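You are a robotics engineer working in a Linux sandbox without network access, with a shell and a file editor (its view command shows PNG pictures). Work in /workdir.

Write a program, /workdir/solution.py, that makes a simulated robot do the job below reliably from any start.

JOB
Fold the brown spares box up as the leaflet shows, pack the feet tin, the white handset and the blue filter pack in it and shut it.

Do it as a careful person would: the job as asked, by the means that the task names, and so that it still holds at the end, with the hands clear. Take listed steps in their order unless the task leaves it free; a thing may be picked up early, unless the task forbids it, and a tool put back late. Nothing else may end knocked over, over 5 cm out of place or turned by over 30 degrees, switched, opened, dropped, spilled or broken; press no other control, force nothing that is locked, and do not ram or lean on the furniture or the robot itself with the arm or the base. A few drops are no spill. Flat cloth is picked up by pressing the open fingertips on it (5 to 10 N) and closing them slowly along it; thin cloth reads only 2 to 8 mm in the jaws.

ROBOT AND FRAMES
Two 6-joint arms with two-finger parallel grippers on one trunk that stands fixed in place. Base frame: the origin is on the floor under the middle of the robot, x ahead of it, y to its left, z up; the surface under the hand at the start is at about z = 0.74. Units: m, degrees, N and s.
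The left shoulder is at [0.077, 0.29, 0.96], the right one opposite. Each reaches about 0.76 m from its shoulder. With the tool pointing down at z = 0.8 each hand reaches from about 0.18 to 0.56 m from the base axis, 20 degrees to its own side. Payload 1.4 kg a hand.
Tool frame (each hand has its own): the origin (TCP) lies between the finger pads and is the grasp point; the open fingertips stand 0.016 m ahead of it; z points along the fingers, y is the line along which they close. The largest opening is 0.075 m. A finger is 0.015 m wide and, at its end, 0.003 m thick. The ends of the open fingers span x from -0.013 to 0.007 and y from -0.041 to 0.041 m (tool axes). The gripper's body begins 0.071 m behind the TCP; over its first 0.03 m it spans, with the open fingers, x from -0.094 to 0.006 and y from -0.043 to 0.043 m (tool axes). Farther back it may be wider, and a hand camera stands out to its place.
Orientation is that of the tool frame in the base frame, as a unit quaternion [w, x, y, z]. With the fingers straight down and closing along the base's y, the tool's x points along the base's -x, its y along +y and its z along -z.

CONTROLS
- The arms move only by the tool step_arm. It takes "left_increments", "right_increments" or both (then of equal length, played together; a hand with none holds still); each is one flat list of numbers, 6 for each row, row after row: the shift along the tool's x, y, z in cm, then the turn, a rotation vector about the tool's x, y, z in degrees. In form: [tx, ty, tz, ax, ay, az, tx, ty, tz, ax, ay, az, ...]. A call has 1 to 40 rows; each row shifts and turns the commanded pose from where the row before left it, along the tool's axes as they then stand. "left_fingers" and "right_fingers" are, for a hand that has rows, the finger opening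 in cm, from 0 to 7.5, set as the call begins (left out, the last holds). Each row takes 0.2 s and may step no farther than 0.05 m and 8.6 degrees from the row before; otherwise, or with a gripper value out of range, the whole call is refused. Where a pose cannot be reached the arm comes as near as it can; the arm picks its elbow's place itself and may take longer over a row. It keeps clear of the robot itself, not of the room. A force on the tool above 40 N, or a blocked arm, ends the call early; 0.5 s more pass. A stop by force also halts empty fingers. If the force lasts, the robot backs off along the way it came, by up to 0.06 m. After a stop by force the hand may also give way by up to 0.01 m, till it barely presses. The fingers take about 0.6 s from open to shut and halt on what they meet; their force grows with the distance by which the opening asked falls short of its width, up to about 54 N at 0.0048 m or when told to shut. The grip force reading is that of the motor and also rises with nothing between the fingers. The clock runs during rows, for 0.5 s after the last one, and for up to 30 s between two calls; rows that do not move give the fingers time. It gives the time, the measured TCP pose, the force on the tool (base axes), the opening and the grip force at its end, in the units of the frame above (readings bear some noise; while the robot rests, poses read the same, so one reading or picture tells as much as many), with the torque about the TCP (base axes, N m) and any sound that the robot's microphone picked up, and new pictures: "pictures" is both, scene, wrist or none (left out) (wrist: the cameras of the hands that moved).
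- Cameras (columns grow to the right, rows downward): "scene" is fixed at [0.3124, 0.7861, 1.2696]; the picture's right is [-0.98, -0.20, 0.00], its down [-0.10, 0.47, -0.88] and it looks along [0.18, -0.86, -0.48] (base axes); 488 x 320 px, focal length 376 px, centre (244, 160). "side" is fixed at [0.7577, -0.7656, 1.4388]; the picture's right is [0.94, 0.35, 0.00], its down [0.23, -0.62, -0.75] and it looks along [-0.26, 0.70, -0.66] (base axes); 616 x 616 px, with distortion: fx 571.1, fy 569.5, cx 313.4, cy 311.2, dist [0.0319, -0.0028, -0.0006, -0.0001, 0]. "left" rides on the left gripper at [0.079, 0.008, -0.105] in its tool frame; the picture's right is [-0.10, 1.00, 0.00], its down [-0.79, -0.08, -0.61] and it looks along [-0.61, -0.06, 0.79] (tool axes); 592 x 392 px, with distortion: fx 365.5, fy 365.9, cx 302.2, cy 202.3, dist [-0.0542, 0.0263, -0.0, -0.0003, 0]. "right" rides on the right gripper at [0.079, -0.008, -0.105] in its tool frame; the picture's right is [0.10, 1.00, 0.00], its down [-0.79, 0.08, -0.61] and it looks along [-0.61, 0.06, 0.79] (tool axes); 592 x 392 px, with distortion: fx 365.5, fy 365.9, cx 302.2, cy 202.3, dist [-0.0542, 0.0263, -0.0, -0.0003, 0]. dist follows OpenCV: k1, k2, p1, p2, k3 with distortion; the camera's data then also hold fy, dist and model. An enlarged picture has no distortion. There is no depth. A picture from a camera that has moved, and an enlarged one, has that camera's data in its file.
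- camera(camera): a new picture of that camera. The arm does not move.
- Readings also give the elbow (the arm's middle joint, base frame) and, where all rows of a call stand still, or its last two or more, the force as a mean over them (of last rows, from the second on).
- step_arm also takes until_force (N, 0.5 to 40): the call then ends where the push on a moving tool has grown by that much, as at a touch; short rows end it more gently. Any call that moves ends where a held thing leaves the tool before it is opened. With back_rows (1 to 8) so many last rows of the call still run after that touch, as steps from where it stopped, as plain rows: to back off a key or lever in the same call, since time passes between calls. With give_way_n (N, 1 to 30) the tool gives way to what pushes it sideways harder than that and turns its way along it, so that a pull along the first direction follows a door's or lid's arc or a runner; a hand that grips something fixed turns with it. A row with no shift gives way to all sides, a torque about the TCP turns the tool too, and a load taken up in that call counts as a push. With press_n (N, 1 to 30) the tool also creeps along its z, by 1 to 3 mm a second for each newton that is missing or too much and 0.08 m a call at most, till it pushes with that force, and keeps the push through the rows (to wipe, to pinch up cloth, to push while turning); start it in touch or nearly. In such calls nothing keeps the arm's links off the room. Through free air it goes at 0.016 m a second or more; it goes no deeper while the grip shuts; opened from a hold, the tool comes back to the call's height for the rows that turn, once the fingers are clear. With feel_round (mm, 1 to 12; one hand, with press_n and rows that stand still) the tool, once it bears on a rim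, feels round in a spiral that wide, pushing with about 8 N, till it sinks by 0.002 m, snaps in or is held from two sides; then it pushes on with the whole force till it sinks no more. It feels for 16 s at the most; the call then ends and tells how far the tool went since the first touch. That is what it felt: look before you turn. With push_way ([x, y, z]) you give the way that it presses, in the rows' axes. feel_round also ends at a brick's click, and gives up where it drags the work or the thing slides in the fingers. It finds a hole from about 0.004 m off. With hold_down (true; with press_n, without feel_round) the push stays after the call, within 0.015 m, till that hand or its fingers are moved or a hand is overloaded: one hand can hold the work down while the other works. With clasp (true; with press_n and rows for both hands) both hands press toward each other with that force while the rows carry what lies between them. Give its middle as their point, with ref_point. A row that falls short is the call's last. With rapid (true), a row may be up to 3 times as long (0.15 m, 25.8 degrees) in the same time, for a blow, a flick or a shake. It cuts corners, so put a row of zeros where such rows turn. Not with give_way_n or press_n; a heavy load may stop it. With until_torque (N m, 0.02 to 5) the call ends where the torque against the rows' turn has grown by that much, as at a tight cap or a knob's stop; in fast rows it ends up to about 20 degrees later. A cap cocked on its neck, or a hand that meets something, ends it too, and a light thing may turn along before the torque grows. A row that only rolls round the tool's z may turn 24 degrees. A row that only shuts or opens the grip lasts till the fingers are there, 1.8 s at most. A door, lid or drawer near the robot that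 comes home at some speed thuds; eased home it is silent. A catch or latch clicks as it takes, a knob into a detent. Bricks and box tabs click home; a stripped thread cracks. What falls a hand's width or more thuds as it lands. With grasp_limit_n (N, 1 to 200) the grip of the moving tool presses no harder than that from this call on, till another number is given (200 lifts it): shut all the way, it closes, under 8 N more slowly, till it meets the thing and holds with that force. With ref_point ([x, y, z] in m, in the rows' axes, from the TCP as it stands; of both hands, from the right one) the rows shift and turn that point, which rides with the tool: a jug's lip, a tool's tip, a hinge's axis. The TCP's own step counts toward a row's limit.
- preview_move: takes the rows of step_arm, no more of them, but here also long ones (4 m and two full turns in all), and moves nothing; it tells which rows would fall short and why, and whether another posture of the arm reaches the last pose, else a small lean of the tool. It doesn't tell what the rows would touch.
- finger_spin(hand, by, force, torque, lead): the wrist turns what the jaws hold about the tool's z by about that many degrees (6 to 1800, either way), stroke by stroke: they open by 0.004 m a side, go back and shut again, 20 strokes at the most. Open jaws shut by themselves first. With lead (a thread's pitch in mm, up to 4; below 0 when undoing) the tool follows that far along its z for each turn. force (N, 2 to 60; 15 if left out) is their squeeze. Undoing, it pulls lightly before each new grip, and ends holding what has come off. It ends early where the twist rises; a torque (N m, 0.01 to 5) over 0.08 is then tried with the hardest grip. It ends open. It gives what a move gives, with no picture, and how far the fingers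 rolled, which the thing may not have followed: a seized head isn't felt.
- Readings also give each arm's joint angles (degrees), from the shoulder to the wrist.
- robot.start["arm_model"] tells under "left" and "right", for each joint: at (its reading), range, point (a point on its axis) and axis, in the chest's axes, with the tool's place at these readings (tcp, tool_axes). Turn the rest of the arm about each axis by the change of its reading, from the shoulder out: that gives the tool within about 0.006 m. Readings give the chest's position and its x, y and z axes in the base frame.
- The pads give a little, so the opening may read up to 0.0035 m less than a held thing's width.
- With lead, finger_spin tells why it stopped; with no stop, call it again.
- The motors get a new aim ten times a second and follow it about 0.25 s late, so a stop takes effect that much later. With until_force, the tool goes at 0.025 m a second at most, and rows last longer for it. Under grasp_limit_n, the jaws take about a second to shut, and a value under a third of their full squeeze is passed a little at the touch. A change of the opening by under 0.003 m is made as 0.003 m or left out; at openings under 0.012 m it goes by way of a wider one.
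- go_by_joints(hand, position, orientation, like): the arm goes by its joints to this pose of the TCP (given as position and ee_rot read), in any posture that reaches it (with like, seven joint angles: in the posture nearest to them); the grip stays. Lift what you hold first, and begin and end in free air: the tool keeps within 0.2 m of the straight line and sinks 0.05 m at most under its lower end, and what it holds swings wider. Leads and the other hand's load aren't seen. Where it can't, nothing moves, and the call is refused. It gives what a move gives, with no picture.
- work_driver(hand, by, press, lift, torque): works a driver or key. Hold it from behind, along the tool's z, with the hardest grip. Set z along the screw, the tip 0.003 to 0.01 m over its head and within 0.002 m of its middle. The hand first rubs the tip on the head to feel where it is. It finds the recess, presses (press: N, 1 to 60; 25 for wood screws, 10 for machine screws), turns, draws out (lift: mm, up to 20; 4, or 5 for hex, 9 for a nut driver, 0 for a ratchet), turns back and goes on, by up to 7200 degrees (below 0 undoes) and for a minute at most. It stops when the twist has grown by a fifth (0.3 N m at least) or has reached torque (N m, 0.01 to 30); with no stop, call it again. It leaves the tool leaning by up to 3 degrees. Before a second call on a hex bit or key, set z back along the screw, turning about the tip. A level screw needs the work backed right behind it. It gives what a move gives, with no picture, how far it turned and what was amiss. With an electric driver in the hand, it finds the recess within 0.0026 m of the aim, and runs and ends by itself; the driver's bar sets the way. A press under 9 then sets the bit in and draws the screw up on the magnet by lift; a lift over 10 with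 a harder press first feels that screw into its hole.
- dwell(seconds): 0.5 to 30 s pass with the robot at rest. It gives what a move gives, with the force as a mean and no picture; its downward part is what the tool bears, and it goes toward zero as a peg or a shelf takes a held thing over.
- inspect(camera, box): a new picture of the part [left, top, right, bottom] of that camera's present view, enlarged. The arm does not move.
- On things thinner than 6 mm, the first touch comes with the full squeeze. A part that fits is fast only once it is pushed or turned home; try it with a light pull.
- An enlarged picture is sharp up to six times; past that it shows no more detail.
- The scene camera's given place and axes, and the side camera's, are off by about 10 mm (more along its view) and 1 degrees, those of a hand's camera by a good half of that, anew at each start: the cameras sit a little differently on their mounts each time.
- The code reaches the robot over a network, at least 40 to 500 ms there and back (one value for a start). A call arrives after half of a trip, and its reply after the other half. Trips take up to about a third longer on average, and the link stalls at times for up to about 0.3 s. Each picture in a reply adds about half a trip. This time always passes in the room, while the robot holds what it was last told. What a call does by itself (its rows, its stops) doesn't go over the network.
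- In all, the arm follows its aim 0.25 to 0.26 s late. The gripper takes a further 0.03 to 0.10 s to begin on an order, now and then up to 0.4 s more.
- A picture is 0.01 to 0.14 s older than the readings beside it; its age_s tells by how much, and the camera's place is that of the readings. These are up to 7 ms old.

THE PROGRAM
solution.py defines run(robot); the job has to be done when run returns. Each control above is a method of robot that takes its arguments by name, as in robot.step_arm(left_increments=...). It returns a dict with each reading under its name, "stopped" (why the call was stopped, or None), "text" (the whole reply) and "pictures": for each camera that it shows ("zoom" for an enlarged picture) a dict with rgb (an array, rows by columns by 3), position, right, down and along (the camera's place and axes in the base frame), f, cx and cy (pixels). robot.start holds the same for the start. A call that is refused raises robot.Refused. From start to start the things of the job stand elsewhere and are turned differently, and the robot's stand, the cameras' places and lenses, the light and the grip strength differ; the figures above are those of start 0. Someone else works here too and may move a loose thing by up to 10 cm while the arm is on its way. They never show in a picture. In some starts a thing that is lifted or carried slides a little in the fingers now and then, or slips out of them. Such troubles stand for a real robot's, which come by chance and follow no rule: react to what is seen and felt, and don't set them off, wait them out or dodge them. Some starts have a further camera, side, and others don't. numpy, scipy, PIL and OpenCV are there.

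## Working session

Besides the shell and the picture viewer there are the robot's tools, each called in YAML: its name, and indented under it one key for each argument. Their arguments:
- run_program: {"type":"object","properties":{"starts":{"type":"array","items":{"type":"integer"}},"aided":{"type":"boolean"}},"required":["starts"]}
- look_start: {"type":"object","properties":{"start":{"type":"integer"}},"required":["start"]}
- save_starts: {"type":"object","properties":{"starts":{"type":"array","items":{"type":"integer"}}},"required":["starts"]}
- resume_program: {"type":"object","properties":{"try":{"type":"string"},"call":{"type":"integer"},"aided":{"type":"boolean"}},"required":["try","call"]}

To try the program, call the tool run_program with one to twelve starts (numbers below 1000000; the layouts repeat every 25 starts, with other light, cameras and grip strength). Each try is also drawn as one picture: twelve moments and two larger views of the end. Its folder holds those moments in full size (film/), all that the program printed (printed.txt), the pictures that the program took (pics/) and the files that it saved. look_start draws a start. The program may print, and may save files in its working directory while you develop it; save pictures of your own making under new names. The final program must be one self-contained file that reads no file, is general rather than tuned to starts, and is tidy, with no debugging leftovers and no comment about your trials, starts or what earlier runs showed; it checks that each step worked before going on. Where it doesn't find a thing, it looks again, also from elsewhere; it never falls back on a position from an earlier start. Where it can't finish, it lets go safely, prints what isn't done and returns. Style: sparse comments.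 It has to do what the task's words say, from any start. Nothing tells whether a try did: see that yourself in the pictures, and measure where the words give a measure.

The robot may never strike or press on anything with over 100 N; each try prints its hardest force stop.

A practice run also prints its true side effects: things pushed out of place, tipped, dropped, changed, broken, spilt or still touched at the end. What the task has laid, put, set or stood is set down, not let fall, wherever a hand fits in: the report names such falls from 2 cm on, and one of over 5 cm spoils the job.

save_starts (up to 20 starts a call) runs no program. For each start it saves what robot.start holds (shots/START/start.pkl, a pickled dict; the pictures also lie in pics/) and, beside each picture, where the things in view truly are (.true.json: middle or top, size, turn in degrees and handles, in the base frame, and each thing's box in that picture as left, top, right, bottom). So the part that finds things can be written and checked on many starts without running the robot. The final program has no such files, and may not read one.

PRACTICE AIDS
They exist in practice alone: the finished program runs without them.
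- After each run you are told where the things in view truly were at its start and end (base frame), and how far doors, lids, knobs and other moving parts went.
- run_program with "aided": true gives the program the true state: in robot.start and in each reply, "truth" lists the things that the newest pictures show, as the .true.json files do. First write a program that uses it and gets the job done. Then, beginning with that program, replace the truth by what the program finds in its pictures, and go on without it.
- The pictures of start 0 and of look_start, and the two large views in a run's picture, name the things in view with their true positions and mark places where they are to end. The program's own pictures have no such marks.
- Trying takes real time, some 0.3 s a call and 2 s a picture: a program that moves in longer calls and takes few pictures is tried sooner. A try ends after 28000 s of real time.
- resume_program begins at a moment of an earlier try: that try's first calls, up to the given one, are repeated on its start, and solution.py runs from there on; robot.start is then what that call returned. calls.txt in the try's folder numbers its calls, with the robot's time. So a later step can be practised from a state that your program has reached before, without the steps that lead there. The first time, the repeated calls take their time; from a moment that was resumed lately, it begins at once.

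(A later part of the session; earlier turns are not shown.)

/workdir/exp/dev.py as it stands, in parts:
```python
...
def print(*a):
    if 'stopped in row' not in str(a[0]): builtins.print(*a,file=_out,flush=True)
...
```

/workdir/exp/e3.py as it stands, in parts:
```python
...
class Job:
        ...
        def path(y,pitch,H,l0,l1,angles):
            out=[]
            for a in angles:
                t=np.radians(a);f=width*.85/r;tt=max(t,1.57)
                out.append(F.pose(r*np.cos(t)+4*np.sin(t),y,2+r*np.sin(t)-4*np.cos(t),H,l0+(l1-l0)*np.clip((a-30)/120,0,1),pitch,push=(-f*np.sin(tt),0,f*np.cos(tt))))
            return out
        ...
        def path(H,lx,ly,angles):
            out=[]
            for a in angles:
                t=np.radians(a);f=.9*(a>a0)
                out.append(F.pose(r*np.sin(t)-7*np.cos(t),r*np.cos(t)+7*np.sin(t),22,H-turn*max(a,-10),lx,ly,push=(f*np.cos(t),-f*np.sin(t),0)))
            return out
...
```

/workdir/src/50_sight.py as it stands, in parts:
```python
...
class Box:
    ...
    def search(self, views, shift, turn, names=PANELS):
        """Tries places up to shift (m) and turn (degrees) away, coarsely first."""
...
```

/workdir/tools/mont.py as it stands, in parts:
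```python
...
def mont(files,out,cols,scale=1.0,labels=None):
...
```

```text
truly, at the start (base frame, m): brown spares box middle [0.323, 0.026, 0.741], turned -168.0 degrees; feet tin middle [0.288, 0.267, 0.752], turned 79.0 degrees; brown spares box inside top [0.324, 0.024, 0.743], turned -168.0 degrees; white handset middle [0.469, 0.334, 0.748], turned -110.0 degrees; blue filter pack middle [0.714, -0.306, 0.75], turned 127.0 degrees; brown spares box left front ear middle [0.408, 0.158, 0.741], turned to -0.0 degrees (shut 90.0, open 0.0); brown spares box inner wall middle [0.291, 0.183, 0.741], turned to 0.0 degrees (shut 90.0, open 0.0); brown spares box wall top middle [0.296, 0.158, 0.741], turned to 0.0 degrees (shut 90.0, open 0.0); brown spares box front wall middle [0.301, 0.133, 0.741], turned to -0.0 degrees (shut 90.0, open 0.0); brown spares box right back ear middle [0.239, -0.102, 0.741], turned to 0.0 degrees (shut 90.0, open 0.0); brown spares box right side middle [0.217, 0.004, 0.741], turned to 0.0 degrees (shut 90.0, open 0.0); brown spares box back wall middle [0.346, -0.081, 0.741], turned to -0.0 degrees (shut 90.0, open 0.0); brown spares box left side middle [0.43, 0.048, 0.741], turned to 0.0 degrees (shut 90.0, open 0.0); brown spares box right lid wing middle [0.27, -0.206, 0.741], turned to 0.0 degrees (shut 90.0, open 0.0); brown spares box right front ear middle [0.194, 0.113, 0.741], turned to -0.0 degrees (shut 90.0, open 0.0); brown spares box lid middle [0.367, -0.183, 0.741], turned to -0.0 degrees (shut 90.0, open 0.0)
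truly, at the end (base frame, m): brown spares box middle [0.396, 0.108, 0.741], turned 180.0 degrees; feet tin middle [0.423, 0.133, 0.755], turned -99.0 degrees; brown spares box inside top [0.396, 0.106, 0.743], turned 180.0 degrees; white handset middle [0.39, 0.058, 0.751], turned -91.0 degrees; blue filter pack middle [0.351, 0.139, 0.753], turned -179.0 degrees; brown spares box wall top middle [0.396, 0.192, 0.787], turned to 86.4 degrees (shut 90.0, open 0.0); brown spares box right front ear middle [0.338, 0.192, 0.764], turned to 89.6 degrees (shut 90.0, open 0.0); brown spares box front wall middle [0.396, 0.195, 0.764], turned to 89.3 degrees (shut 90.0, open 0.0); brown spares box lid flap middle [0.396, 0.183, 0.769], turned to 86.9 degrees (shut 90.0, open 0.0); brown spares box inner wall middle [0.396, 0.188, 0.765], turned to 92.6 degrees (shut 90.0, open 0.0); brown spares box left front ear middle [0.455, 0.191, 0.764], turned to 89.6 degrees (shut 90.0, open 0.0); brown spares box lid middle [0.396, 0.101, 0.787], turned to 92.6 degrees (shut 90.0, open 0.0); brown spares box right lid wing middle [0.314, 0.104, 0.77], turned to 89.1 degrees (shut 90.0, open 0.0); brown spares box right side middle [0.309, 0.108, 0.764], turned to 89.1 degrees (shut 90.0, open 0.0); folded orange t-shirt middle [0.333, -0.458, 0.771], turned -89.0 degrees; folded orange t-shirt middle [0.331, -0.455, 0.75], turned -91.0 degrees
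truly, parts that move: brown spares box left front ear turns from 90 (shut) to 0 (open) degrees: -0 at the start, -15.3 to 171.7 on the way, 89.6 at the end; brown spares box inner wall turns from 90 (shut) to 0 (open) degrees: 0 at the start, -0.1 to 109.2 on the way, 92.6 at the end; brown spares box wall top turns from 90 (shut) to 0 (open) degrees: 0 at the start, 0 to 97.6 on the way, 86.4 at the end; brown spares box front wall turns from 90 (shut) to 0 (open) degrees: -0 at the start, -0.1 to 90.6 on the way, 89.3 at the end; brown spares box right back ear turns from 90 (shut) to 0 (open) degrees: 0 at the start, -31.8 to 172 on the way, 89.3 at the end; brown spares box right side turns from 90 (shut) to 0 (open) degrees: 0 at the start, 0 to 150 on the way, 89.1 at the end; brown spares box back wall turns from 90 (shut) to 0 (open) degrees: -0 at the start, -0 to 90.6 on the way, 87.1 at the end; brown spares box left side turns from 90 (shut) to 0 (open) degrees: 0 at the start, 0 to 143.7 on the way, 89.1 at the end
Done: finding the box.
Done: freeing it.
Done: folding the sides up.
Done: turning the ears in.
Done: locking the front wall.
Done: folding the lid's wings and flap.
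Done: packing.
Done: shutting the lid.
The box is folded, packed and shut.

start 143: the program ran to its end; ended at 1774 s after 911 calls; force stops 0; side effects: none; picture: runs/070_start143/film.png
truly, at the start (base frame, m): brown spares box middle [0.41, 0.045, 0.741], turned 175.0 degrees; feet tin middle [0.372, 0.309, 0.752], turned 58.0 degrees; brown spares box inside top [0.41, 0.043, 0.743], turned 175.0 degrees; white handset middle [0.515, 0.287, 0.748], turned 50.0 degrees; blue filter pack middle [0.622, -0.298, 0.75], turned -168.0 degrees; brown spares box right front ear middle [0.312, 0.166, 0.741], turned to -0.0 degrees (shut 90.0, open 0.0); brown spares box right side middle [0.302, 0.055, 0.741], turned to 0.0 degrees (shut 90.0, open 0.0); brown spares box right back ear middle [0.292, -0.053, 0.741], turned to 0.0 degrees (shut 90.0, open 0.0); brown spares box front wall middle [0.42, 0.154, 0.741], turned to -0.0 degrees (shut 90.0, open 0.0); brown spares box wall top middle [0.423, 0.18, 0.741], turned to 0.0 degrees (shut 90.0, open 0.0); brown spares box inner wall middle [0.425, 0.205, 0.741], turned to 0.0 degrees (shut 90.0, open 0.0); brown spares box right lid wing middle [0.292, -0.161, 0.741], turned to 0.0 degrees (shut 90.0, open 0.0); brown spares box back wall middle [0.4, -0.064, 0.741], turned to -0.0 degrees (shut 90.0, open 0.0); brown spares box lid middle [0.391, -0.167, 0.741], turned to -0.0 degrees (shut 90.0, open 0.0); brown spares box left front ear middle [0.529, 0.146, 0.741], turned to -0.0 degrees (shut 90.0, open 0.0); brown spares box lid flap middle [0.382, -0.266, 0.741], turned to 0.0 degrees (shut 90.0, open 0.0)
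truly, at the end (base frame, m): brown spares box middle [0.419, 0.102, 0.741], turned 178.0 degrees; feet tin middle [0.448, 0.124, 0.755], turned -19.0 degrees; brown spares box inside top [0.418, 0.101, 0.743], turned 178.0 degrees; white handset middle [0.42, 0.058, 0.751], turned 88.0 degrees; blue filter pack middle [0.375, 0.128, 0.753], turned 0.0 degrees; brown spares box wall top middle [0.422, 0.186, 0.787], turned to 87.8 degrees (shut 90.0, open 0.0); brown spares box right front ear middle [0.363, 0.188, 0.764], turned to 89.6 degrees (shut 90.0, open 0.0); brown spares box front wall middle [0.422, 0.189, 0.764], turned to 89.3 degrees (shut 90.0, open 0.0); brown spares box lid flap middle [0.421, 0.177, 0.769], turned to 86.8 degrees (shut 90.0, open 0.0); brown spares box inner wall middle [0.421, 0.182, 0.765], turned to 91.3 degrees (shut 90.0, open 0.0); brown spares box left front ear middle [0.48, 0.184, 0.764], turned to 89.6 degrees (shut 90.0, open 0.0); brown spares box lid middle [0.418, 0.095, 0.787], turned to 92.6 degrees (shut 90.0, open 0.0); brown spares box right lid wing middle [0.336, 0.101, 0.77], turned to 87.5 degrees (shut 90.0, open 0.0); brown spares box right side middle [0.332, 0.105, 0.764], turned to 89.1 degrees (shut 90.0, open 0.0); folded orange t-shirt middle [0.433, -0.458, 0.771], turned -89.0 degrees; folded orange t-shirt middle [0.431, -0.455, 0.75], turned -91.0 degrees
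truly, parts that move: brown spares box right front ear turns from 90 (shut) to 0 (open) degrees: -0 at the start, -27.4 to 172 on the way, 89.6 at the end; brown spares box right side turns from 90 (shut) to 0 (open) degrees: 0 at the start, 0 to 148.6 on the way, 89.1 at the end; brown spares box right back ear turns from 90 (shut) to 0 (open) degrees: 0 at the start, -27.7 to 172 on the way, 89.3 at the end; brown spares box front wall turns from 90 (shut) to 0 (open) degrees: -0 at the start, -0.1 to 90.7 on the way, 89.3 at the end; brown spares box wall top turns from 90 (shut) to 0 (open) degrees: 0 at the start, 0 to 98.2 on the way, 87.8 at the end; brown spares box inner wall turns from 90 (shut) to 0 (open) degrees: 0 at the start, 0 to 108.1 on the way, 91.3 at the end; brown spares box right lid wing turns from 90 (shut) to 0 (open) degrees: 0 at the start, 0 to 160.7 on the way, 87.5 at the end; brown spares box back wall turns from 90 (shut) to 0 (open) degrees: -0 at the start, -0.1 to 90.6 on the way, 87.1 at the end
Done: finding the box.
Done: freeing it.
Done: folding the sides up.
Done: turning the ears in.
Done: locking the front wall.
Done: folding the lid's wings and flap.
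Done: packing.
Done: shutting the lid.
The box is folded, packed and shut.

start 144: the program ran to its end; ended at 2067 s after 908 calls; force stops 1, the hardest at 40 N; side effects: none; picture: runs/070_start144/film.png
truly, at the start (base frame, m): brown spares box middle [0.454, 0.121, 0.741], turned -159.0 degrees; feet tin middle [0.391, 0.432, 0.752], turned 167.0 degrees; brown spares box inside top [0.454, 0.119, 0.743], turned -159.0 degrees; white handset middle [0.526, 0.434, 0.748], turned -26.0 degrees; blue filter pack middle [0.663, -0.268, 0.75], turned 69.0 degrees; brown spares box right back ear middle [0.391, -0.02, 0.741], turned to 0.0 degrees (shut 90.0, open 0.0); brown spares box inner wall middle [0.396, 0.271, 0.741], turned to 0.0 degrees (shut 90.0, open 0.0); brown spares box wall top middle [0.405, 0.247, 0.741], turned to 0.0 degrees (shut 90.0, open 0.0); brown spares box right front ear middle [0.312, 0.186, 0.741], turned to -0.0 degrees (shut 90.0, open 0.0); brown spares box front wall middle [0.414, 0.223, 0.741], turned to -0.0 degrees (shut 90.0, open 0.0); brown spares box right side middle [0.352, 0.082, 0.741], turned to 0.0 degrees (shut 90.0, open 0.0); brown spares box right lid wing middle [0.439, -0.117, 0.741], turned to 0.0 degrees (shut 90.0, open 0.0); brown spares box left front ear middle [0.515, 0.264, 0.741], turned to -0.0 degrees (shut 90.0, open 0.0); brown spares box back wall middle [0.493, 0.019, 0.741], turned to -0.0 degrees (shut 90.0, open 0.0); brown spares box lid middle [0.53, -0.078, 0.741], turned to -0.0 degrees (shut 90.0, open 0.0); brown spares box left side middle [0.556, 0.16, 0.741], turned to 0.0 degrees (shut 90.0, open 0.0)
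truly, at the end (base frame, m): brown spares box middle [0.41, 0.096, 0.741], turned -180.0 degrees; feet tin middle [0.438, 0.119, 0.755], turned 6.0 degrees; brown spares box inside top [0.41, 0.094, 0.743], turned -180.0 degrees; white handset middle [0.403, 0.046, 0.751], turned -91.0 degrees; blue filter pack middle [0.364, 0.126, 0.753], turned -178.0 degrees; brown spares box wall top middle [0.41, 0.179, 0.787], turned to 89.8 degrees (shut 90.0, open 0.0); folded orange t-shirt middle [0.433, -0.361, 0.771], turned -89.0 degrees; brown spares box right front ear middle [0.352, 0.179, 0.764], turned to 89.6 degrees (shut 90.0, open 0.0); brown spares box front wall middle [0.41, 0.182, 0.764], turned to 89.3 degrees (shut 90.0, open 0.0); brown spares box lid flap middle [0.41, 0.171, 0.769], turned to 86.8 degrees (shut 90.0, open 0.0); brown spares box inner wall middle [0.41, 0.175, 0.764], turned to 89.3 degrees (shut 90.0, open 0.0); folded orange t-shirt middle [0.431, -0.357, 0.75], turned -91.0 degrees; brown spares box left front ear middle [0.468, 0.179, 0.764], turned to 89.6 degrees (shut 90.0, open 0.0); brown spares box lid middle [0.41, 0.088, 0.787], turned to 92.6 degrees (shut 90.0, open 0.0); brown spares box right lid wing middle [0.327, 0.091, 0.769], turned to 87.5 degrees (shut 90.0, open 0.0); brown spares box right side middle [0.323, 0.095, 0.764], turned to 89.2 degrees (shut 90.0, open 0.0)
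truly, parts that move: brown spares box right back ear turns from 90 (shut) to 0 (open) degrees: 0 at the start, -51.2 to 172 on the way, 89.3 at the end; brown spares box inner wall turns from 90 (shut) to 0 (open) degrees: 0 at the start, -0.1 to 108.4 on the way, 89.3 at the end; brown spares box wall top turns from 90 (shut) to 0 (open) degrees: 0 at the start, 0 to 98.3 on the way, 89.8 at the end; brown spares box right front ear turns from 90 (shut) to 0 (open) degrees: -0 at the start, -50.8 to 172 on the way, 89.6 at the end; brown spares box front wall turns from 90 (shut) to 0 (open) degrees: -0 at the start, -0.1 to 90.6 on the way, 89.3 at the end; brown spares box right side turns from 90 (shut) to 0 (open) degrees: 0 at the start, 0 to 155.5 on the way, 89.2 at the end; brown spares box right lid wing turns from 90 (shut) to 0 (open) degrees: 0 at the start, 0 to 153.4 on the way, 87.5 at the end; brown spares box left front ear turns from 90 (shut) to 0 (open) degrees: -0 at the start, -15.4 to 168.5 on the way, 89.6 at the end
Done: finding the box.
Done: freeing it.
Done: folding the sides up.
Done: turning the ears in.
Done: locking the front wall.
Done: folding the lid's wings and flap.
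Done: packing.
Done: shutting the lid.
The box is folded, packed and shut.

start 145: the program ran to its end; ended at 1852 s after 876 calls; force stops 0; side effects: none; picture: runs/070_start145/film.png
truly, at the start (base frame, m): brown spares box middle [0.316, -0.091, 0.742], turned 16.0 degrees; feet tin middle [0.254, 0.312, 0.752], turned 23.0 degrees; brown spares box inside top [0.316, -0.089, 0.743], turned 16.0 degrees; white handset middle [0.418, 0.247, 0.748], turned -100.0 degrees; blue filter pack middle [0.63, -0.354, 0.75], turned 41.0 degrees; brown spares box front wall middle [0.346, -0.196, 0.742], turned to -0.0 degrees (shut 90.0, open 0.0); brown spares box right lid wing middle [0.353, 0.144, 0.742], turned to -0.0 degrees (shut 90.0, open 0.0); brown spares box lid middle [0.258, 0.114, 0.742], turned to 0.0 degrees (shut 90.0, open 0.0); brown spares box left side middle [0.211, -0.121, 0.742], turned to 0.0 degrees (shut 90.0, open 0.0); brown spares box wall top middle [0.353, -0.221, 0.742], turned to -0.0 degrees (shut 90.0, open 0.0); brown spares box left front ear middle [0.242, -0.228, 0.742], turned to -0.0 degrees (shut 90.0, open 0.0); brown spares box lid flap middle [0.231, 0.21, 0.742], turned to -0.0 degrees (shut 90.0, open 0.0); brown spares box inner wall middle [0.36, -0.246, 0.742], turned to -0.0 degrees (shut 90.0, open 0.0); brown spares box right side middle [0.421, -0.061, 0.742], turned to 0.0 degrees (shut 90.0, open 0.0); brown spares box back wall middle [0.287, 0.014, 0.742], turned to 0.0 degrees (shut 90.0, open 0.0); brown spares box right back ear middle [0.392, 0.043, 0.742], turned to 0.0 degrees (shut 90.0, open 0.0)
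truly, at the end (base frame, m): brown spares box middle [0.378, -0.085, 0.741], turned -3.0 degrees; brown spares box inside top [0.378, -0.084, 0.743], turned -3.0 degrees; white handset middle [0.374, -0.046, 0.751], turned -93.0 degrees; blue filter pack middle [0.336, -0.11, 0.753], turned 178.0 degrees; brown spares box wall top middle [0.374, -0.169, 0.787], turned to 86.0 degrees (shut 90.0, open 0.0); brown spares box front wall middle [0.373, -0.172, 0.764], turned to 89.3 degrees (shut 90.0, open 0.0); brown spares box lid flap middle [0.374, -0.161, 0.77], turned to 86.9 degrees (shut 90.0, open 0.0); brown spares box left front ear middle [0.315, -0.165, 0.764], turned to 89.6 degrees (shut 90.0, open 0.0); brown spares box inner wall middle [0.374, -0.165, 0.765], turned to 93.1 degrees (shut 90.0, open 0.0); brown spares box right front ear middle [0.432, -0.172, 0.764], turned to 89.6 degrees (shut 90.0, open 0.0); brown spares box lid middle [0.379, -0.078, 0.787], turned to 92.4 degrees (shut 90.0, open 0.0); folded orange t-shirt middle [0.283, -0.508, 0.771], turned -89.0 degrees; folded orange t-shirt middle [0.281, -0.505, 0.75], turned -91.0 degrees; brown spares box left lid wing middle [0.296, -0.077, 0.77], turned to 87.4 degrees (shut 90.0, open 0.0); brown spares box left side middle [0.291, -0.081, 0.764], turned to 89.1 degrees (shut 90.0, open 0.0); brown spares box right lid wing middle [0.461, -0.086, 0.77], turned to 87.5 degrees (shut 90.0, open 0.0)
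truly, parts that move: brown spares box front wall turns from 90 (shut) to 0 (open) degrees: -0 at the start, -0.1 to 90.3 on the way, 89.3 at the end; brown spares box right lid wing turns from 90 (shut) to 0 (open) degrees: -0 at the start, -0 to 160.3 on the way, 87.5 at the end; brown spares box lid turns from 90 (shut) to 0 (open) degrees: 0 at the start, -0.3 to 92.4 on the way, 92.4 at the end; brown spares box left side turns from 90 (shut) to 0 (open) degrees: 0 at the start, 0 to 153.4 on the way, 89.1 at the end; brown spares box wall top turns from 90 (shut) to 0 (open) degrees: -0 at the start, -0 to 97.4 on the way, 86 at the end; brown spares box left front ear turns from 90 (shut) to 0 (open) degrees: -0 at the start, -43.4 to 172 on the way, 89.6 at the end; brown spares box lid flap turns from 90 (shut) to 0 (open) degrees: -0 at the start, -0 to 112.8 on the way, 86.9 at the end; brown spares box inner wall turns from 90 (shut) to 0 (open) degrees: -0 at the start, -0 to 110.3 on the way, 93.1 at the end
Done: finding the box.
Done: freeing it.
Done: folding the sides up.
Done: turning the ears in.
Done: locking the front wall.
Done: folding the lid's wings and flap.
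Done: packing.
Done: shutting the lid.
The box is folded, packed and shut.

start 146: the program ran to its end; ended at 1699 s after 796 calls; force stops 0; side effects: none; picture: runs/070_start146/film.png
truly, at the start (base frame, m): brown spares box middle [0.415, 0.247, 0.741], turned 172.0 degrees; feet tin middle [0.342, 0.509, 0.752], turned 56.0 degrees; brown spares box inside top [0.415, 0.245, 0.743], turned 172.0 degrees; white handset middle [0.505, 0.494, 0.748], turned 107.0 degrees; blue filter pack middle [0.751, -0.213, 0.75], turned -173.0 degrees; brown spares box right front ear middle [0.324, 0.373, 0.741], turned to -0.0 degrees (shut 90.0, open 0.0); brown spares box right lid wing middle [0.286, 0.047, 0.741], turned to 0.0 degrees (shut 90.0, open 0.0); brown spares box wall top middle [0.435, 0.38, 0.741], turned to 0.0 degrees (shut 90.0, open 0.0); brown spares box inner wall middle [0.439, 0.405, 0.741], turned to 0.0 degrees (shut 90.0, open 0.0); brown spares box front wall middle [0.431, 0.355, 0.741], turned to -0.0 degrees (shut 90.0, open 0.0); brown spares box lid flap middle [0.37, -0.063, 0.741], turned to 0.0 degrees (shut 90.0, open 0.0); brown spares box lid middle [0.384, 0.036, 0.741], turned to -0.0 degrees (shut 90.0, open 0.0); brown spares box right side middle [0.307, 0.263, 0.741], turned to 0.0 degrees (shut 90.0, open 0.0); brown spares box right back ear middle [0.292, 0.155, 0.741], turned to 0.0 degrees (shut 90.0, open 0.0); brown spares box back wall middle [0.399, 0.138, 0.741], turned to -0.0 degrees (shut 90.0, open 0.0); brown spares box left lid wing middle [0.482, 0.018, 0.741], turned to 0.0 degrees (shut 90.0, open 0.0)
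truly, at the end (base frame, m): brown spares box middle [0.407, 0.157, 0.741], turned 177.0 degrees; feet tin middle [0.436, 0.179, 0.755], turned -148.0 degrees; brown spares box inside top [0.407, 0.156, 0.743], turned 177.0 degrees; white handset middle [0.402, 0.111, 0.751], turned 86.0 degrees; blue filter pack middle [0.364, 0.186, 0.753], turned 177.0 degrees; brown spares box wall top middle [0.412, 0.241, 0.787], turned to 88.1 degrees (shut 90.0, open 0.0); brown spares box right front ear middle [0.354, 0.244, 0.764], turned to 89.6 degrees (shut 90.0, open 0.0); brown spares box front wall middle [0.412, 0.244, 0.764], turned to 89.3 degrees (shut 90.0, open 0.0); folded orange t-shirt middle [0.433, -0.308, 0.771], turned -89.0 degrees; brown spares box lid flap middle [0.411, 0.232, 0.769], turned to 86.8 degrees (shut 90.0, open 0.0); brown spares box inner wall middle [0.412, 0.237, 0.765], turned to 91.0 degrees (shut 90.0, open 0.0); folded orange t-shirt middle [0.431, -0.305, 0.75], turned -91.0 degrees; brown spares box left front ear middle [0.47, 0.237, 0.764], turned to 89.6 degrees (shut 90.0, open 0.0); brown spares box lid middle [0.406, 0.15, 0.787], turned to 92.7 degrees (shut 90.0, open 0.0); brown spares box right lid wing middle [0.324, 0.158, 0.769], turned to 87.5 degrees (shut 90.0, open 0.0); brown spares box right side middle [0.32, 0.163, 0.764], turned to 89.1 degrees (shut 90.0, open 0.0)
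truly, parts that move: brown spares box right front ear turns from 90 (shut) to 0 (open) degrees: -0 at the start, -33.6 to 172 on the way, 89.6 at the end; brown spares box right lid wing turns from 90 (shut) to 0 (open) degrees: 0 at the start, 0 to 159.5 on the way, 87.5 at the end; brown spares box wall top turns from 90 (shut) to 0 (open) degrees: 0 at the start, 0 to 97.6 on the way, 88.1 at the end; brown spares box inner wall turns from 90 (shut) to 0 (open) degrees: 0 at the start, 0 to 108.1 on the way, 91 at the end; brown spares box front wall turns from 90 (shut) to 0 (open) degrees: -0 at the start, -0.1 to 89.9 on the way, 89.3 at the end; brown spares box lid flap turns from 90 (shut) to 0 (open) degrees: 0 at the start, 0 to 113.6 on the way, 86.8 at the end; brown spares box lid turns from 90 (shut) to 0 (open) degrees: -0 at the start, -0.5 to 92.7 on the way, 92.7 at the end; brown spares box right side turns from 90 (shut) to 0 (open) degrees: 0 at the start, 0 to 150.6 on the way, 89.1 at the end
Done: finding the box.
Done: freeing it.
Done: folding the sides up.
Done: turning the ears in.
Done: locking the front wall.
Done: folding the lid's wings and flap.
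Done: packing.
Done: shutting the lid.
The box is folded, packed and shut.

start 147: the program ran to its end; ended at 1866 s after 864 calls; force stops 0; side effects: none; picture: runs/070_start147/film.png
truly, at the start (base frame, m): brown spares box middle [0.397, 0.123, 0.741], turned 170.0 degrees; feet tin middle [0.353, 0.431, 0.752], turned 100.0 degrees; brown spares box inside top [0.397, 0.121, 0.743], turned 170.0 degrees; white handset middle [0.54, 0.379, 0.748], turned 109.0 degrees; blue filter pack middle [0.514, -0.229, 0.75], turned -96.0 degrees; brown spares box right lid wing middle [0.262, -0.073, 0.741], turned to 0.0 degrees (shut 90.0, open 0.0); brown spares box right front ear middle [0.309, 0.252, 0.741], turned to -0.0 degrees (shut 90.0, open 0.0); brown spares box right back ear middle [0.271, 0.035, 0.741], turned to 0.0 degrees (shut 90.0, open 0.0); brown spares box inner wall middle [0.425, 0.281, 0.741], turned to 0.0 degrees (shut 90.0, open 0.0); brown spares box wall top middle [0.421, 0.256, 0.741], turned to 0.0 degrees (shut 90.0, open 0.0); brown spares box front wall middle [0.416, 0.23, 0.741], turned to -0.0 degrees (shut 90.0, open 0.0); brown spares box lid middle [0.36, -0.087, 0.741], turned to -0.0 degrees (shut 90.0, open 0.0); brown spares box back wall middle [0.378, 0.015, 0.741], turned to -0.0 degrees (shut 90.0, open 0.0); brown spares box right side middle [0.29, 0.142, 0.741], turned to -0.0 degrees (shut 90.0, open 0.0); brown spares box lid flap middle [0.342, -0.185, 0.741], turned to 0.0 degrees (shut 90.0, open 0.0); brown spares box left front ear middle [0.524, 0.214, 0.741], turned to -0.0 degrees (shut 90.0, open 0.0)
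truly, at the end (base frame, m): brown spares box middle [0.425, 0.114, 0.741], turned 179.0 degrees; feet tin middle [0.451, 0.134, 0.755], turned 21.0 degrees; brown spares box inside top [0.425, 0.113, 0.743], turned 179.0 degrees; white handset middle [0.423, 0.07, 0.751], turned 90.0 degrees; brown spares box wall top middle [0.426, 0.198, 0.787], turned to 88.5 degrees (shut 90.0, open 0.0); brown spares box right front ear middle [0.368, 0.198, 0.764], turned to 89.6 degrees (shut 90.0, open 0.0); brown spares box front wall middle [0.426, 0.201, 0.764], turned to 89.3 degrees (shut 90.0, open 0.0); brown spares box lid flap middle [0.426, 0.189, 0.769], turned to 86.8 degrees (shut 90.0, open 0.0); brown spares box inner wall middle [0.426, 0.194, 0.765], turned to 90.6 degrees (shut 90.0, open 0.0); brown spares box left front ear middle [0.484, 0.197, 0.764], turned to 89.6 degrees (shut 90.0, open 0.0); folded orange t-shirt middle [0.433, -0.408, 0.771], turned -89.0 degrees; folded orange t-shirt middle [0.431, -0.405, 0.75], turned -91.0 degrees; brown spares box lid middle [0.425, 0.107, 0.787], turned to 92.7 degrees (shut 90.0, open 0.0); brown spares box right lid wing middle [0.343, 0.111, 0.769], turned to 87.5 degrees (shut 90.0, open 0.0); brown spares box right side middle [0.338, 0.115, 0.764], turned to 89.1 degrees (shut 90.0, open 0.0); brown spares box back wall middle [0.425, 0.026, 0.764], turned to 87.2 degrees (shut 90.0, open 0.0)
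truly, parts that move: brown spares box right lid wing turns from 90 (shut) to 0 (open) degrees: 0 at the start, 0 to 156.9 on the way, 87.5 at the end; brown spares box right front ear turns from 90 (shut) to 0 (open) degrees: -0 at the start, -41.7 to 172 on the way, 89.6 at the end; brown spares box right back ear turns from 90 (shut) to 0 (open) degrees: 0 at the start, -19.9 to 90.1 on the way, 89.3 at the end; brown spares box inner wall turns from 90 (shut) to 0 (open) degrees: 0 at the start, 0 to 108.6 on the way, 90.6 at the end; brown spares box wall top turns from 90 (shut) to 0 (open) degrees: 0 at the start, 0 to 98 on the way, 88.5 at the end; brown spares box front wall turns from 90 (shut) to 0 (open) degrees: -0 at the start, -0.1 to 90.5 on the way, 89.3 at the end; brown spares box lid turns from 90 (shut) to 0 (open) degrees: -0 at the start, -0.4 to 92.7 on the way, 92.7 at the end; brown spares box back wall turns from 90 (shut) to 0 (open) degrees: -0 at the start, -0.1 to 90.6 on the way, 87.2 at the end
Done: finding the box.
Done: freeing it.
Done: folding the sides up.
Done: turning the ears in.
Done: locking the front wall.
Done: folding the lid's wings and flap.
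Done: packing.
Done: shutting the lid.
The box is folded, packed and shut.

start 148: the program ran to its end; ended at 2079 s after 892 calls; force stops 1, the hardest at 40 N; side effects: none; picture: runs/070_start148/film.png
truly, at the start (base frame, m): brown spares box middle [0.532, 0.082, 0.741], turned 144.0 degrees; feet tin middle [0.488, 0.382, 0.752], turned 80.0 degrees; brown spares box inside top [0.531, 0.08, 0.743], turned 144.0 degrees; white handset middle [0.489, 0.286, 0.748], turned 100.0 degrees; blue filter pack middle [0.727, -0.289, 0.75], turned -154.0 degrees; brown spares box right lid wing middle [0.326, -0.037, 0.741], turned to 0.0 degrees (shut 90.0, open 0.0); brown spares box lid flap middle [0.35, -0.173, 0.741], turned to 0.0 degrees (shut 90.0, open 0.0); brown spares box lid middle [0.408, -0.092, 0.741], turned to -0.0 degrees (shut 90.0, open 0.0); brown spares box right side middle [0.444, 0.145, 0.741], turned to 0.0 degrees (shut 90.0, open 0.0); brown spares box right back ear middle [0.381, 0.057, 0.741], turned to 0.0 degrees (shut 90.0, open 0.0); brown spares box right front ear middle [0.509, 0.236, 0.741], turned to -0.0 degrees (shut 90.0, open 0.0); brown spares box back wall middle [0.469, -0.007, 0.741], turned to -0.0 degrees (shut 90.0, open 0.0); brown spares box left lid wing middle [0.487, -0.152, 0.741], turned to 0.0 degrees (shut 90.0, open 0.0); brown spares box left back ear middle [0.558, -0.07, 0.741], turned to 0.0 degrees (shut 90.0, open 0.0); brown spares box front wall middle [0.596, 0.17, 0.741], turned to -0.0 degrees (shut 90.0, open 0.0); brown spares box wall top middle [0.611, 0.191, 0.741], turned to 0.0 degrees (shut 90.0, open 0.0)
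truly, at the end (base frame, m): brown spares box middle [0.454, 0.114, 0.741], turned 176.0 degrees; feet tin middle [0.483, 0.137, 0.755], turned -118.0 degrees; brown spares box inside top [0.454, 0.112, 0.743], turned 176.0 degrees; white handset middle [0.447, 0.066, 0.751], turned 85.0 degrees; blue filter pack middle [0.412, 0.139, 0.753], turned -3.0 degrees; brown spares box wall top middle [0.46, 0.197, 0.787], turned to 90.4 degrees (shut 90.0, open 0.0); brown spares box right front ear middle [0.402, 0.201, 0.764], turned to 89.6 degrees (shut 90.0, open 0.0); brown spares box front wall middle [0.46, 0.201, 0.764], turned to 89.3 degrees (shut 90.0, open 0.0); brown spares box lid flap middle [0.459, 0.189, 0.769], turned to 86.7 degrees (shut 90.0, open 0.0); brown spares box inner wall middle [0.46, 0.193, 0.764], turned to 88.7 degrees (shut 90.0, open 0.0); brown spares box left front ear middle [0.518, 0.193, 0.764], turned to 89.6 degrees (shut 90.0, open 0.0); brown spares box lid middle [0.454, 0.107, 0.787], turned to 92.8 degrees (shut 90.0, open 0.0); brown spares box right lid wing middle [0.372, 0.115, 0.769], turned to 87.5 degrees (shut 90.0, open 0.0); brown spares box right side middle [0.368, 0.12, 0.764], turned to 89.2 degrees (shut 90.0, open 0.0); folded orange t-shirt middle [0.533, -0.408, 0.771], turned -89.0 degrees; folded orange t-shirt middle [0.531, -0.405, 0.75], turned -91.0 degrees
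truly, parts that move: brown spares box right lid wing turns from 90 (shut) to 0 (open) degrees: 0 at the start, 0 to 156.5 on the way, 87.5 at the end; brown spares box lid flap turns from 90 (shut) to 0 (open) degrees: 0 at the start, 0 to 113.1 on the way, 86.7 at the end; brown spares box lid turns from 90 (shut) to 0 (open) degrees: -0 at the start, -0.4 to 92.8 on the way, 92.8 at the end; brown spares box right side turns from 90 (shut) to 0 (open) degrees: 0 at the start, 0 to 161 on the way, 89.2 at the end; brown spares box right back ear turns from 90 (shut) to 0 (open) degrees: 0 at the start, -68.4 to 172 on the way, 89.3 at the end; brown spares box right front ear turns from 90 (shut) to 0 (open) degrees: -0 at the start, -68.2 to 172 on the way, 89.6 at the end; brown spares box back wall turns from 90 (shut) to 0 (open) degrees: -0 at the start, -0.2 to 90.6 on the way, 87.1 at the end; brown spares box left lid wing turns from 90 (shut) to 0 (open) degrees: 0 at the start, 0 to 158.5 on the way, 87.5 at the end
Done: finding the box.
Done: freeing it.
Done: folding the sides up.
Done: turning the ears in.
Done: locking the front wall.
Done: folding the lid's wings and flap.
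Done: packing.
Done: shutting the lid.
The box is folded, packed and shut.
```

```bash
cd /workdir; cmp solution.py old/solution_070.py && echo same; ls runs/070_start145 runs/070_start145/film; ls runs/070_start145/pics | tail -24; ls runs/070_start147/pics | tail -24; cat tools/mont.py
```

```text
same
runs/070_start145:
calls.txt
film
film.png
pics
printed.txt
solution.py

runs/070_start145/film:
00_0s.png
01_63s.png
02_113s.png
03_184s.png
04_287s.png
05_446s.png
06_617s.png
07_805s.png
08_995s.png
09_1228s.png
10_1515s.png
11_1852s.png
889_left.json
889_left.png
889_right.json
889_right.png
890_left.json
890_left.png
890_right.json
890_right.png
908_left.json
908_left.png
908_right.json
908_right.png
910_left.json
910_left.png
910_right.json
910_right.png
939_left.json
939_left.png
939_right.json
939_right.png
940_left.json
940_left.png
940_right.json
940_right.png
875_left.json
875_left.png
875_right.json
875_right.png
876_left.json
876_left.png
876_right.json
876_right.png
894_left.json
894_left.png
894_right.json
894_right.png
895_left.json
895_left.png
895_right.json
895_right.png
925_left.json
925_left.png
925_right.json
925_right.png
926_left.json
926_left.png
926_right.json
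926_right.png
import sys
from PIL import Image, ImageDraw
def mont(files,out,cols,scale=1.0,labels=None):
    ims=[Image.open(f).convert('RGB') if isinstance(f,str) else Image.fromarray(f) for f in files]
    w=int(max(i.width for i in ims)*scale);h=int(max(i.height for i in ims)*scale)
    rows=(len(ims)+cols-1)//cols
    M=Image.new('RGB',(w*cols,h*rows))
    for k,i in enumerate(ims):
        i=i.resize((int(i.width*scale),int(i.height*scale)),Image.LANCZOS)
        d=ImageDraw.Draw(i); t=labels[k] if labels else (files[k][-30:] if isinstance(files[k],str) else str(k))
        d.rectangle([0,0,6*len(t)+4,12],fill=(0,0,0)); d.text((2,1),t,fill=(255,255,0))
        M.paste(i,((k%cols)*w,(k//cols)*h))
    M.save(out)
if __name__=='__main__':
    mont(sys.argv[4:],sys.argv[1],int(sys.argv[2]),float(sys.argv[3]))
```

View /workdir/runs/070_start145/film.png

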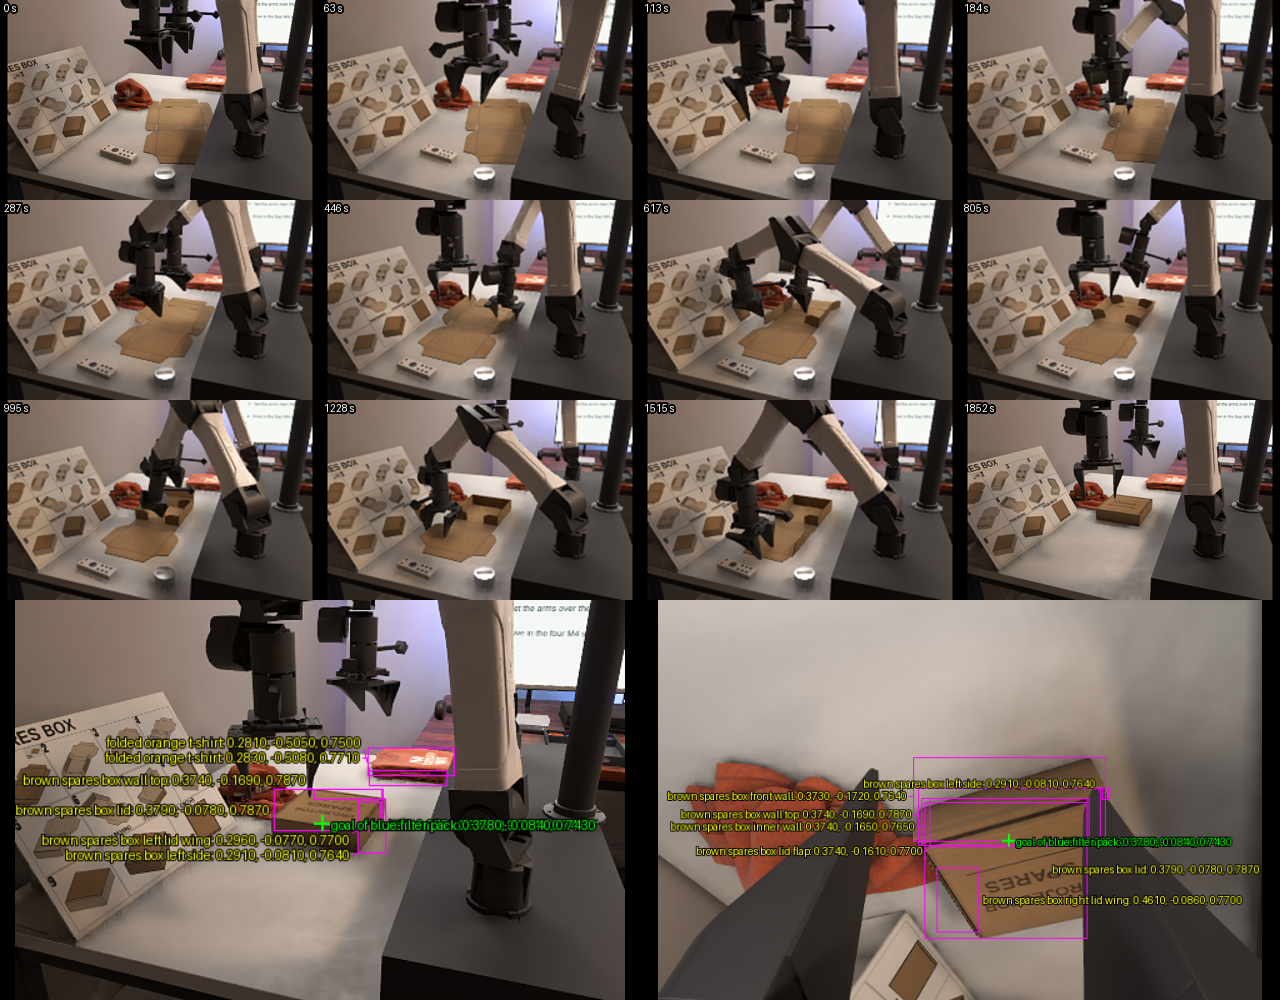

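View /workdir/runs/070_start147/film.png

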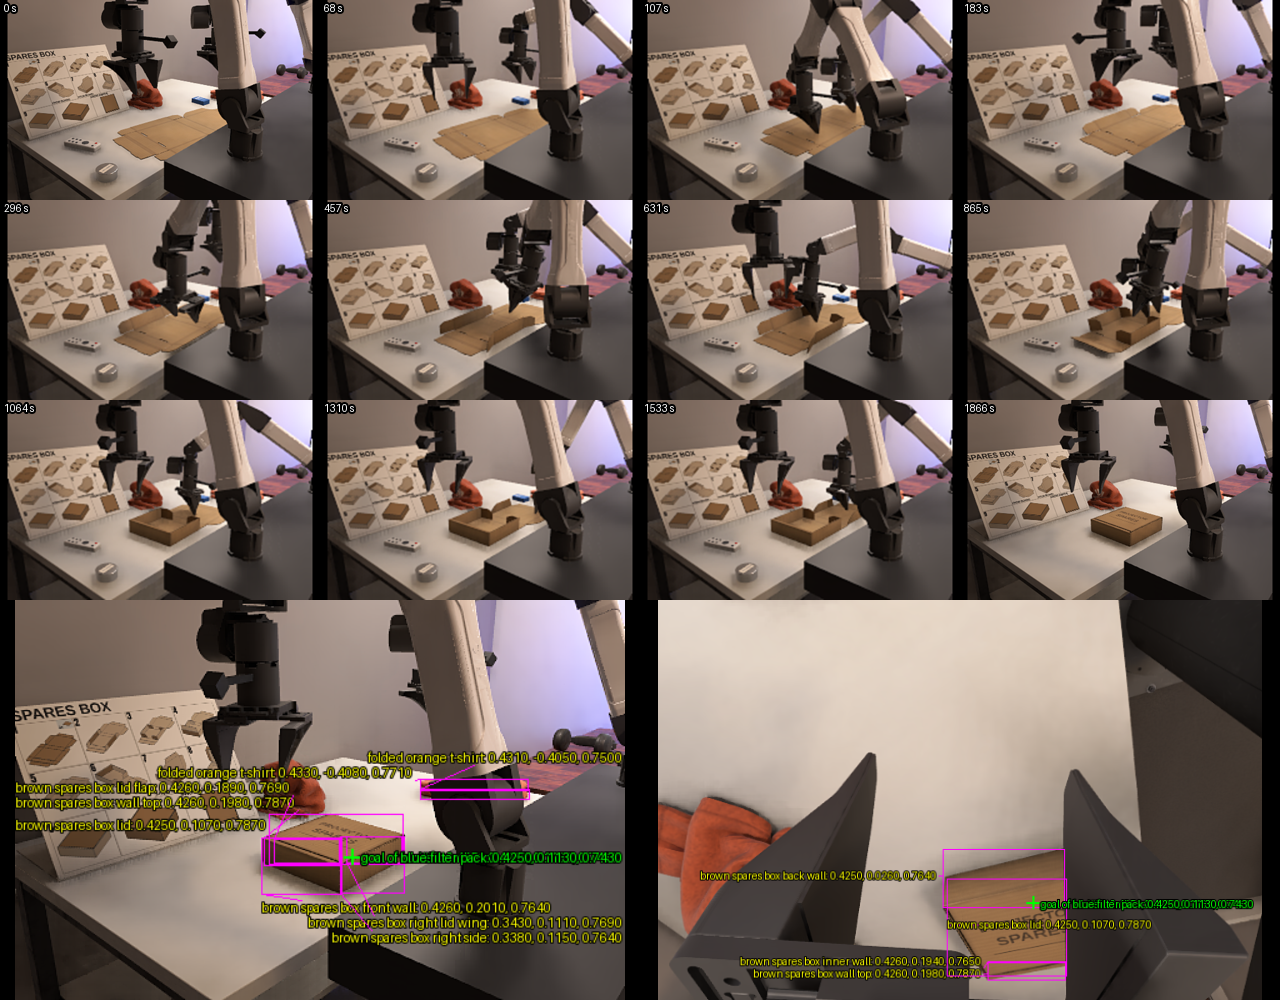

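```bash
cd /workdir; python3 - <<'E'
import glob,sys,re
sys.path.insert(0,'tools')
from mont import mont
fs=[];lb=[]
for s in (145,147):
    ns=sorted({int(re.search(r'/(\d+)_',f).group(1)) for f in glob.glob(f'runs/070_start{s}/pics/*_left.png')+glob.glob(f'runs/070_start{s}/pics/*_right.png')})
    print(s,ns[-10:])
    for n in ns[-6:-2]:
        for h in ('left','right'):
            g=glob.glob(f'runs/070_start{s}/pics/{n:03d}_{h}.png')
            if g: fs+=g; lb.append(f'{s} {n} {h}')
mont(fs,'view/inside_145_147.png',4,0.62,lb)
ends=[f for s in range(137,149) for f in sorted(glob.glob(f'runs/070_start{s}/film/11_*.png'))]
mont(ends,'view/ends_070.png',4,0.8,[str(s) for s in range(137,149)])
E
```

```text
145 [70]
147 [70]Traceback (most recent call last):
  File "<stdin>", line 12, in <module>
  File "/workdir/tools/mont.py", line 5, in mont
    w=int(max(i.width for i in ims)*scale);h=int(max(i.height for i in ims)*scale)
          ~~~^^^^^^^^^^^^^^^^^^^^^^
ValueError: max() iterable argument is empty
```

```bash
cd /workdir; python3 - <<'E'
import glob,sys,os
sys.path.insert(0,'tools')
from mont import mont
fs=[];lb=[]
for s in (145,147):
    ns=sorted({int(os.path.basename(f).split('_')[0]) for h in ('left','right') for f in glob.glob(f'runs/070_start{s}/pics/*_{h}.png')})
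    print(s,ns[-10:])
    for n in ns[-6:-2]:
        for h in ('left','right'):
            g=glob.glob(f'runs/070_start{s}/pics/{n:03d}_{h}.png')
            if g: fs+=g; lb.append(f'{s} {n} {h}')
mont(fs,'view/inside_145_147.png',4,0.62,lb)
ends=[f for s in range(137,149) for f in sorted(glob.glob(f'runs/070_start{s}/film/11_*.png'))]
mont(ends,'view/ends_070.png',4,0.8,[str(s) for s in range(137,149)])
E
```

```text
145 [873, 883, 884, 888, 889, 890, 908, 910, 939, 940]
147 [853, 857, 858, 860, 875, 876, 894, 895, 925, 926]
```

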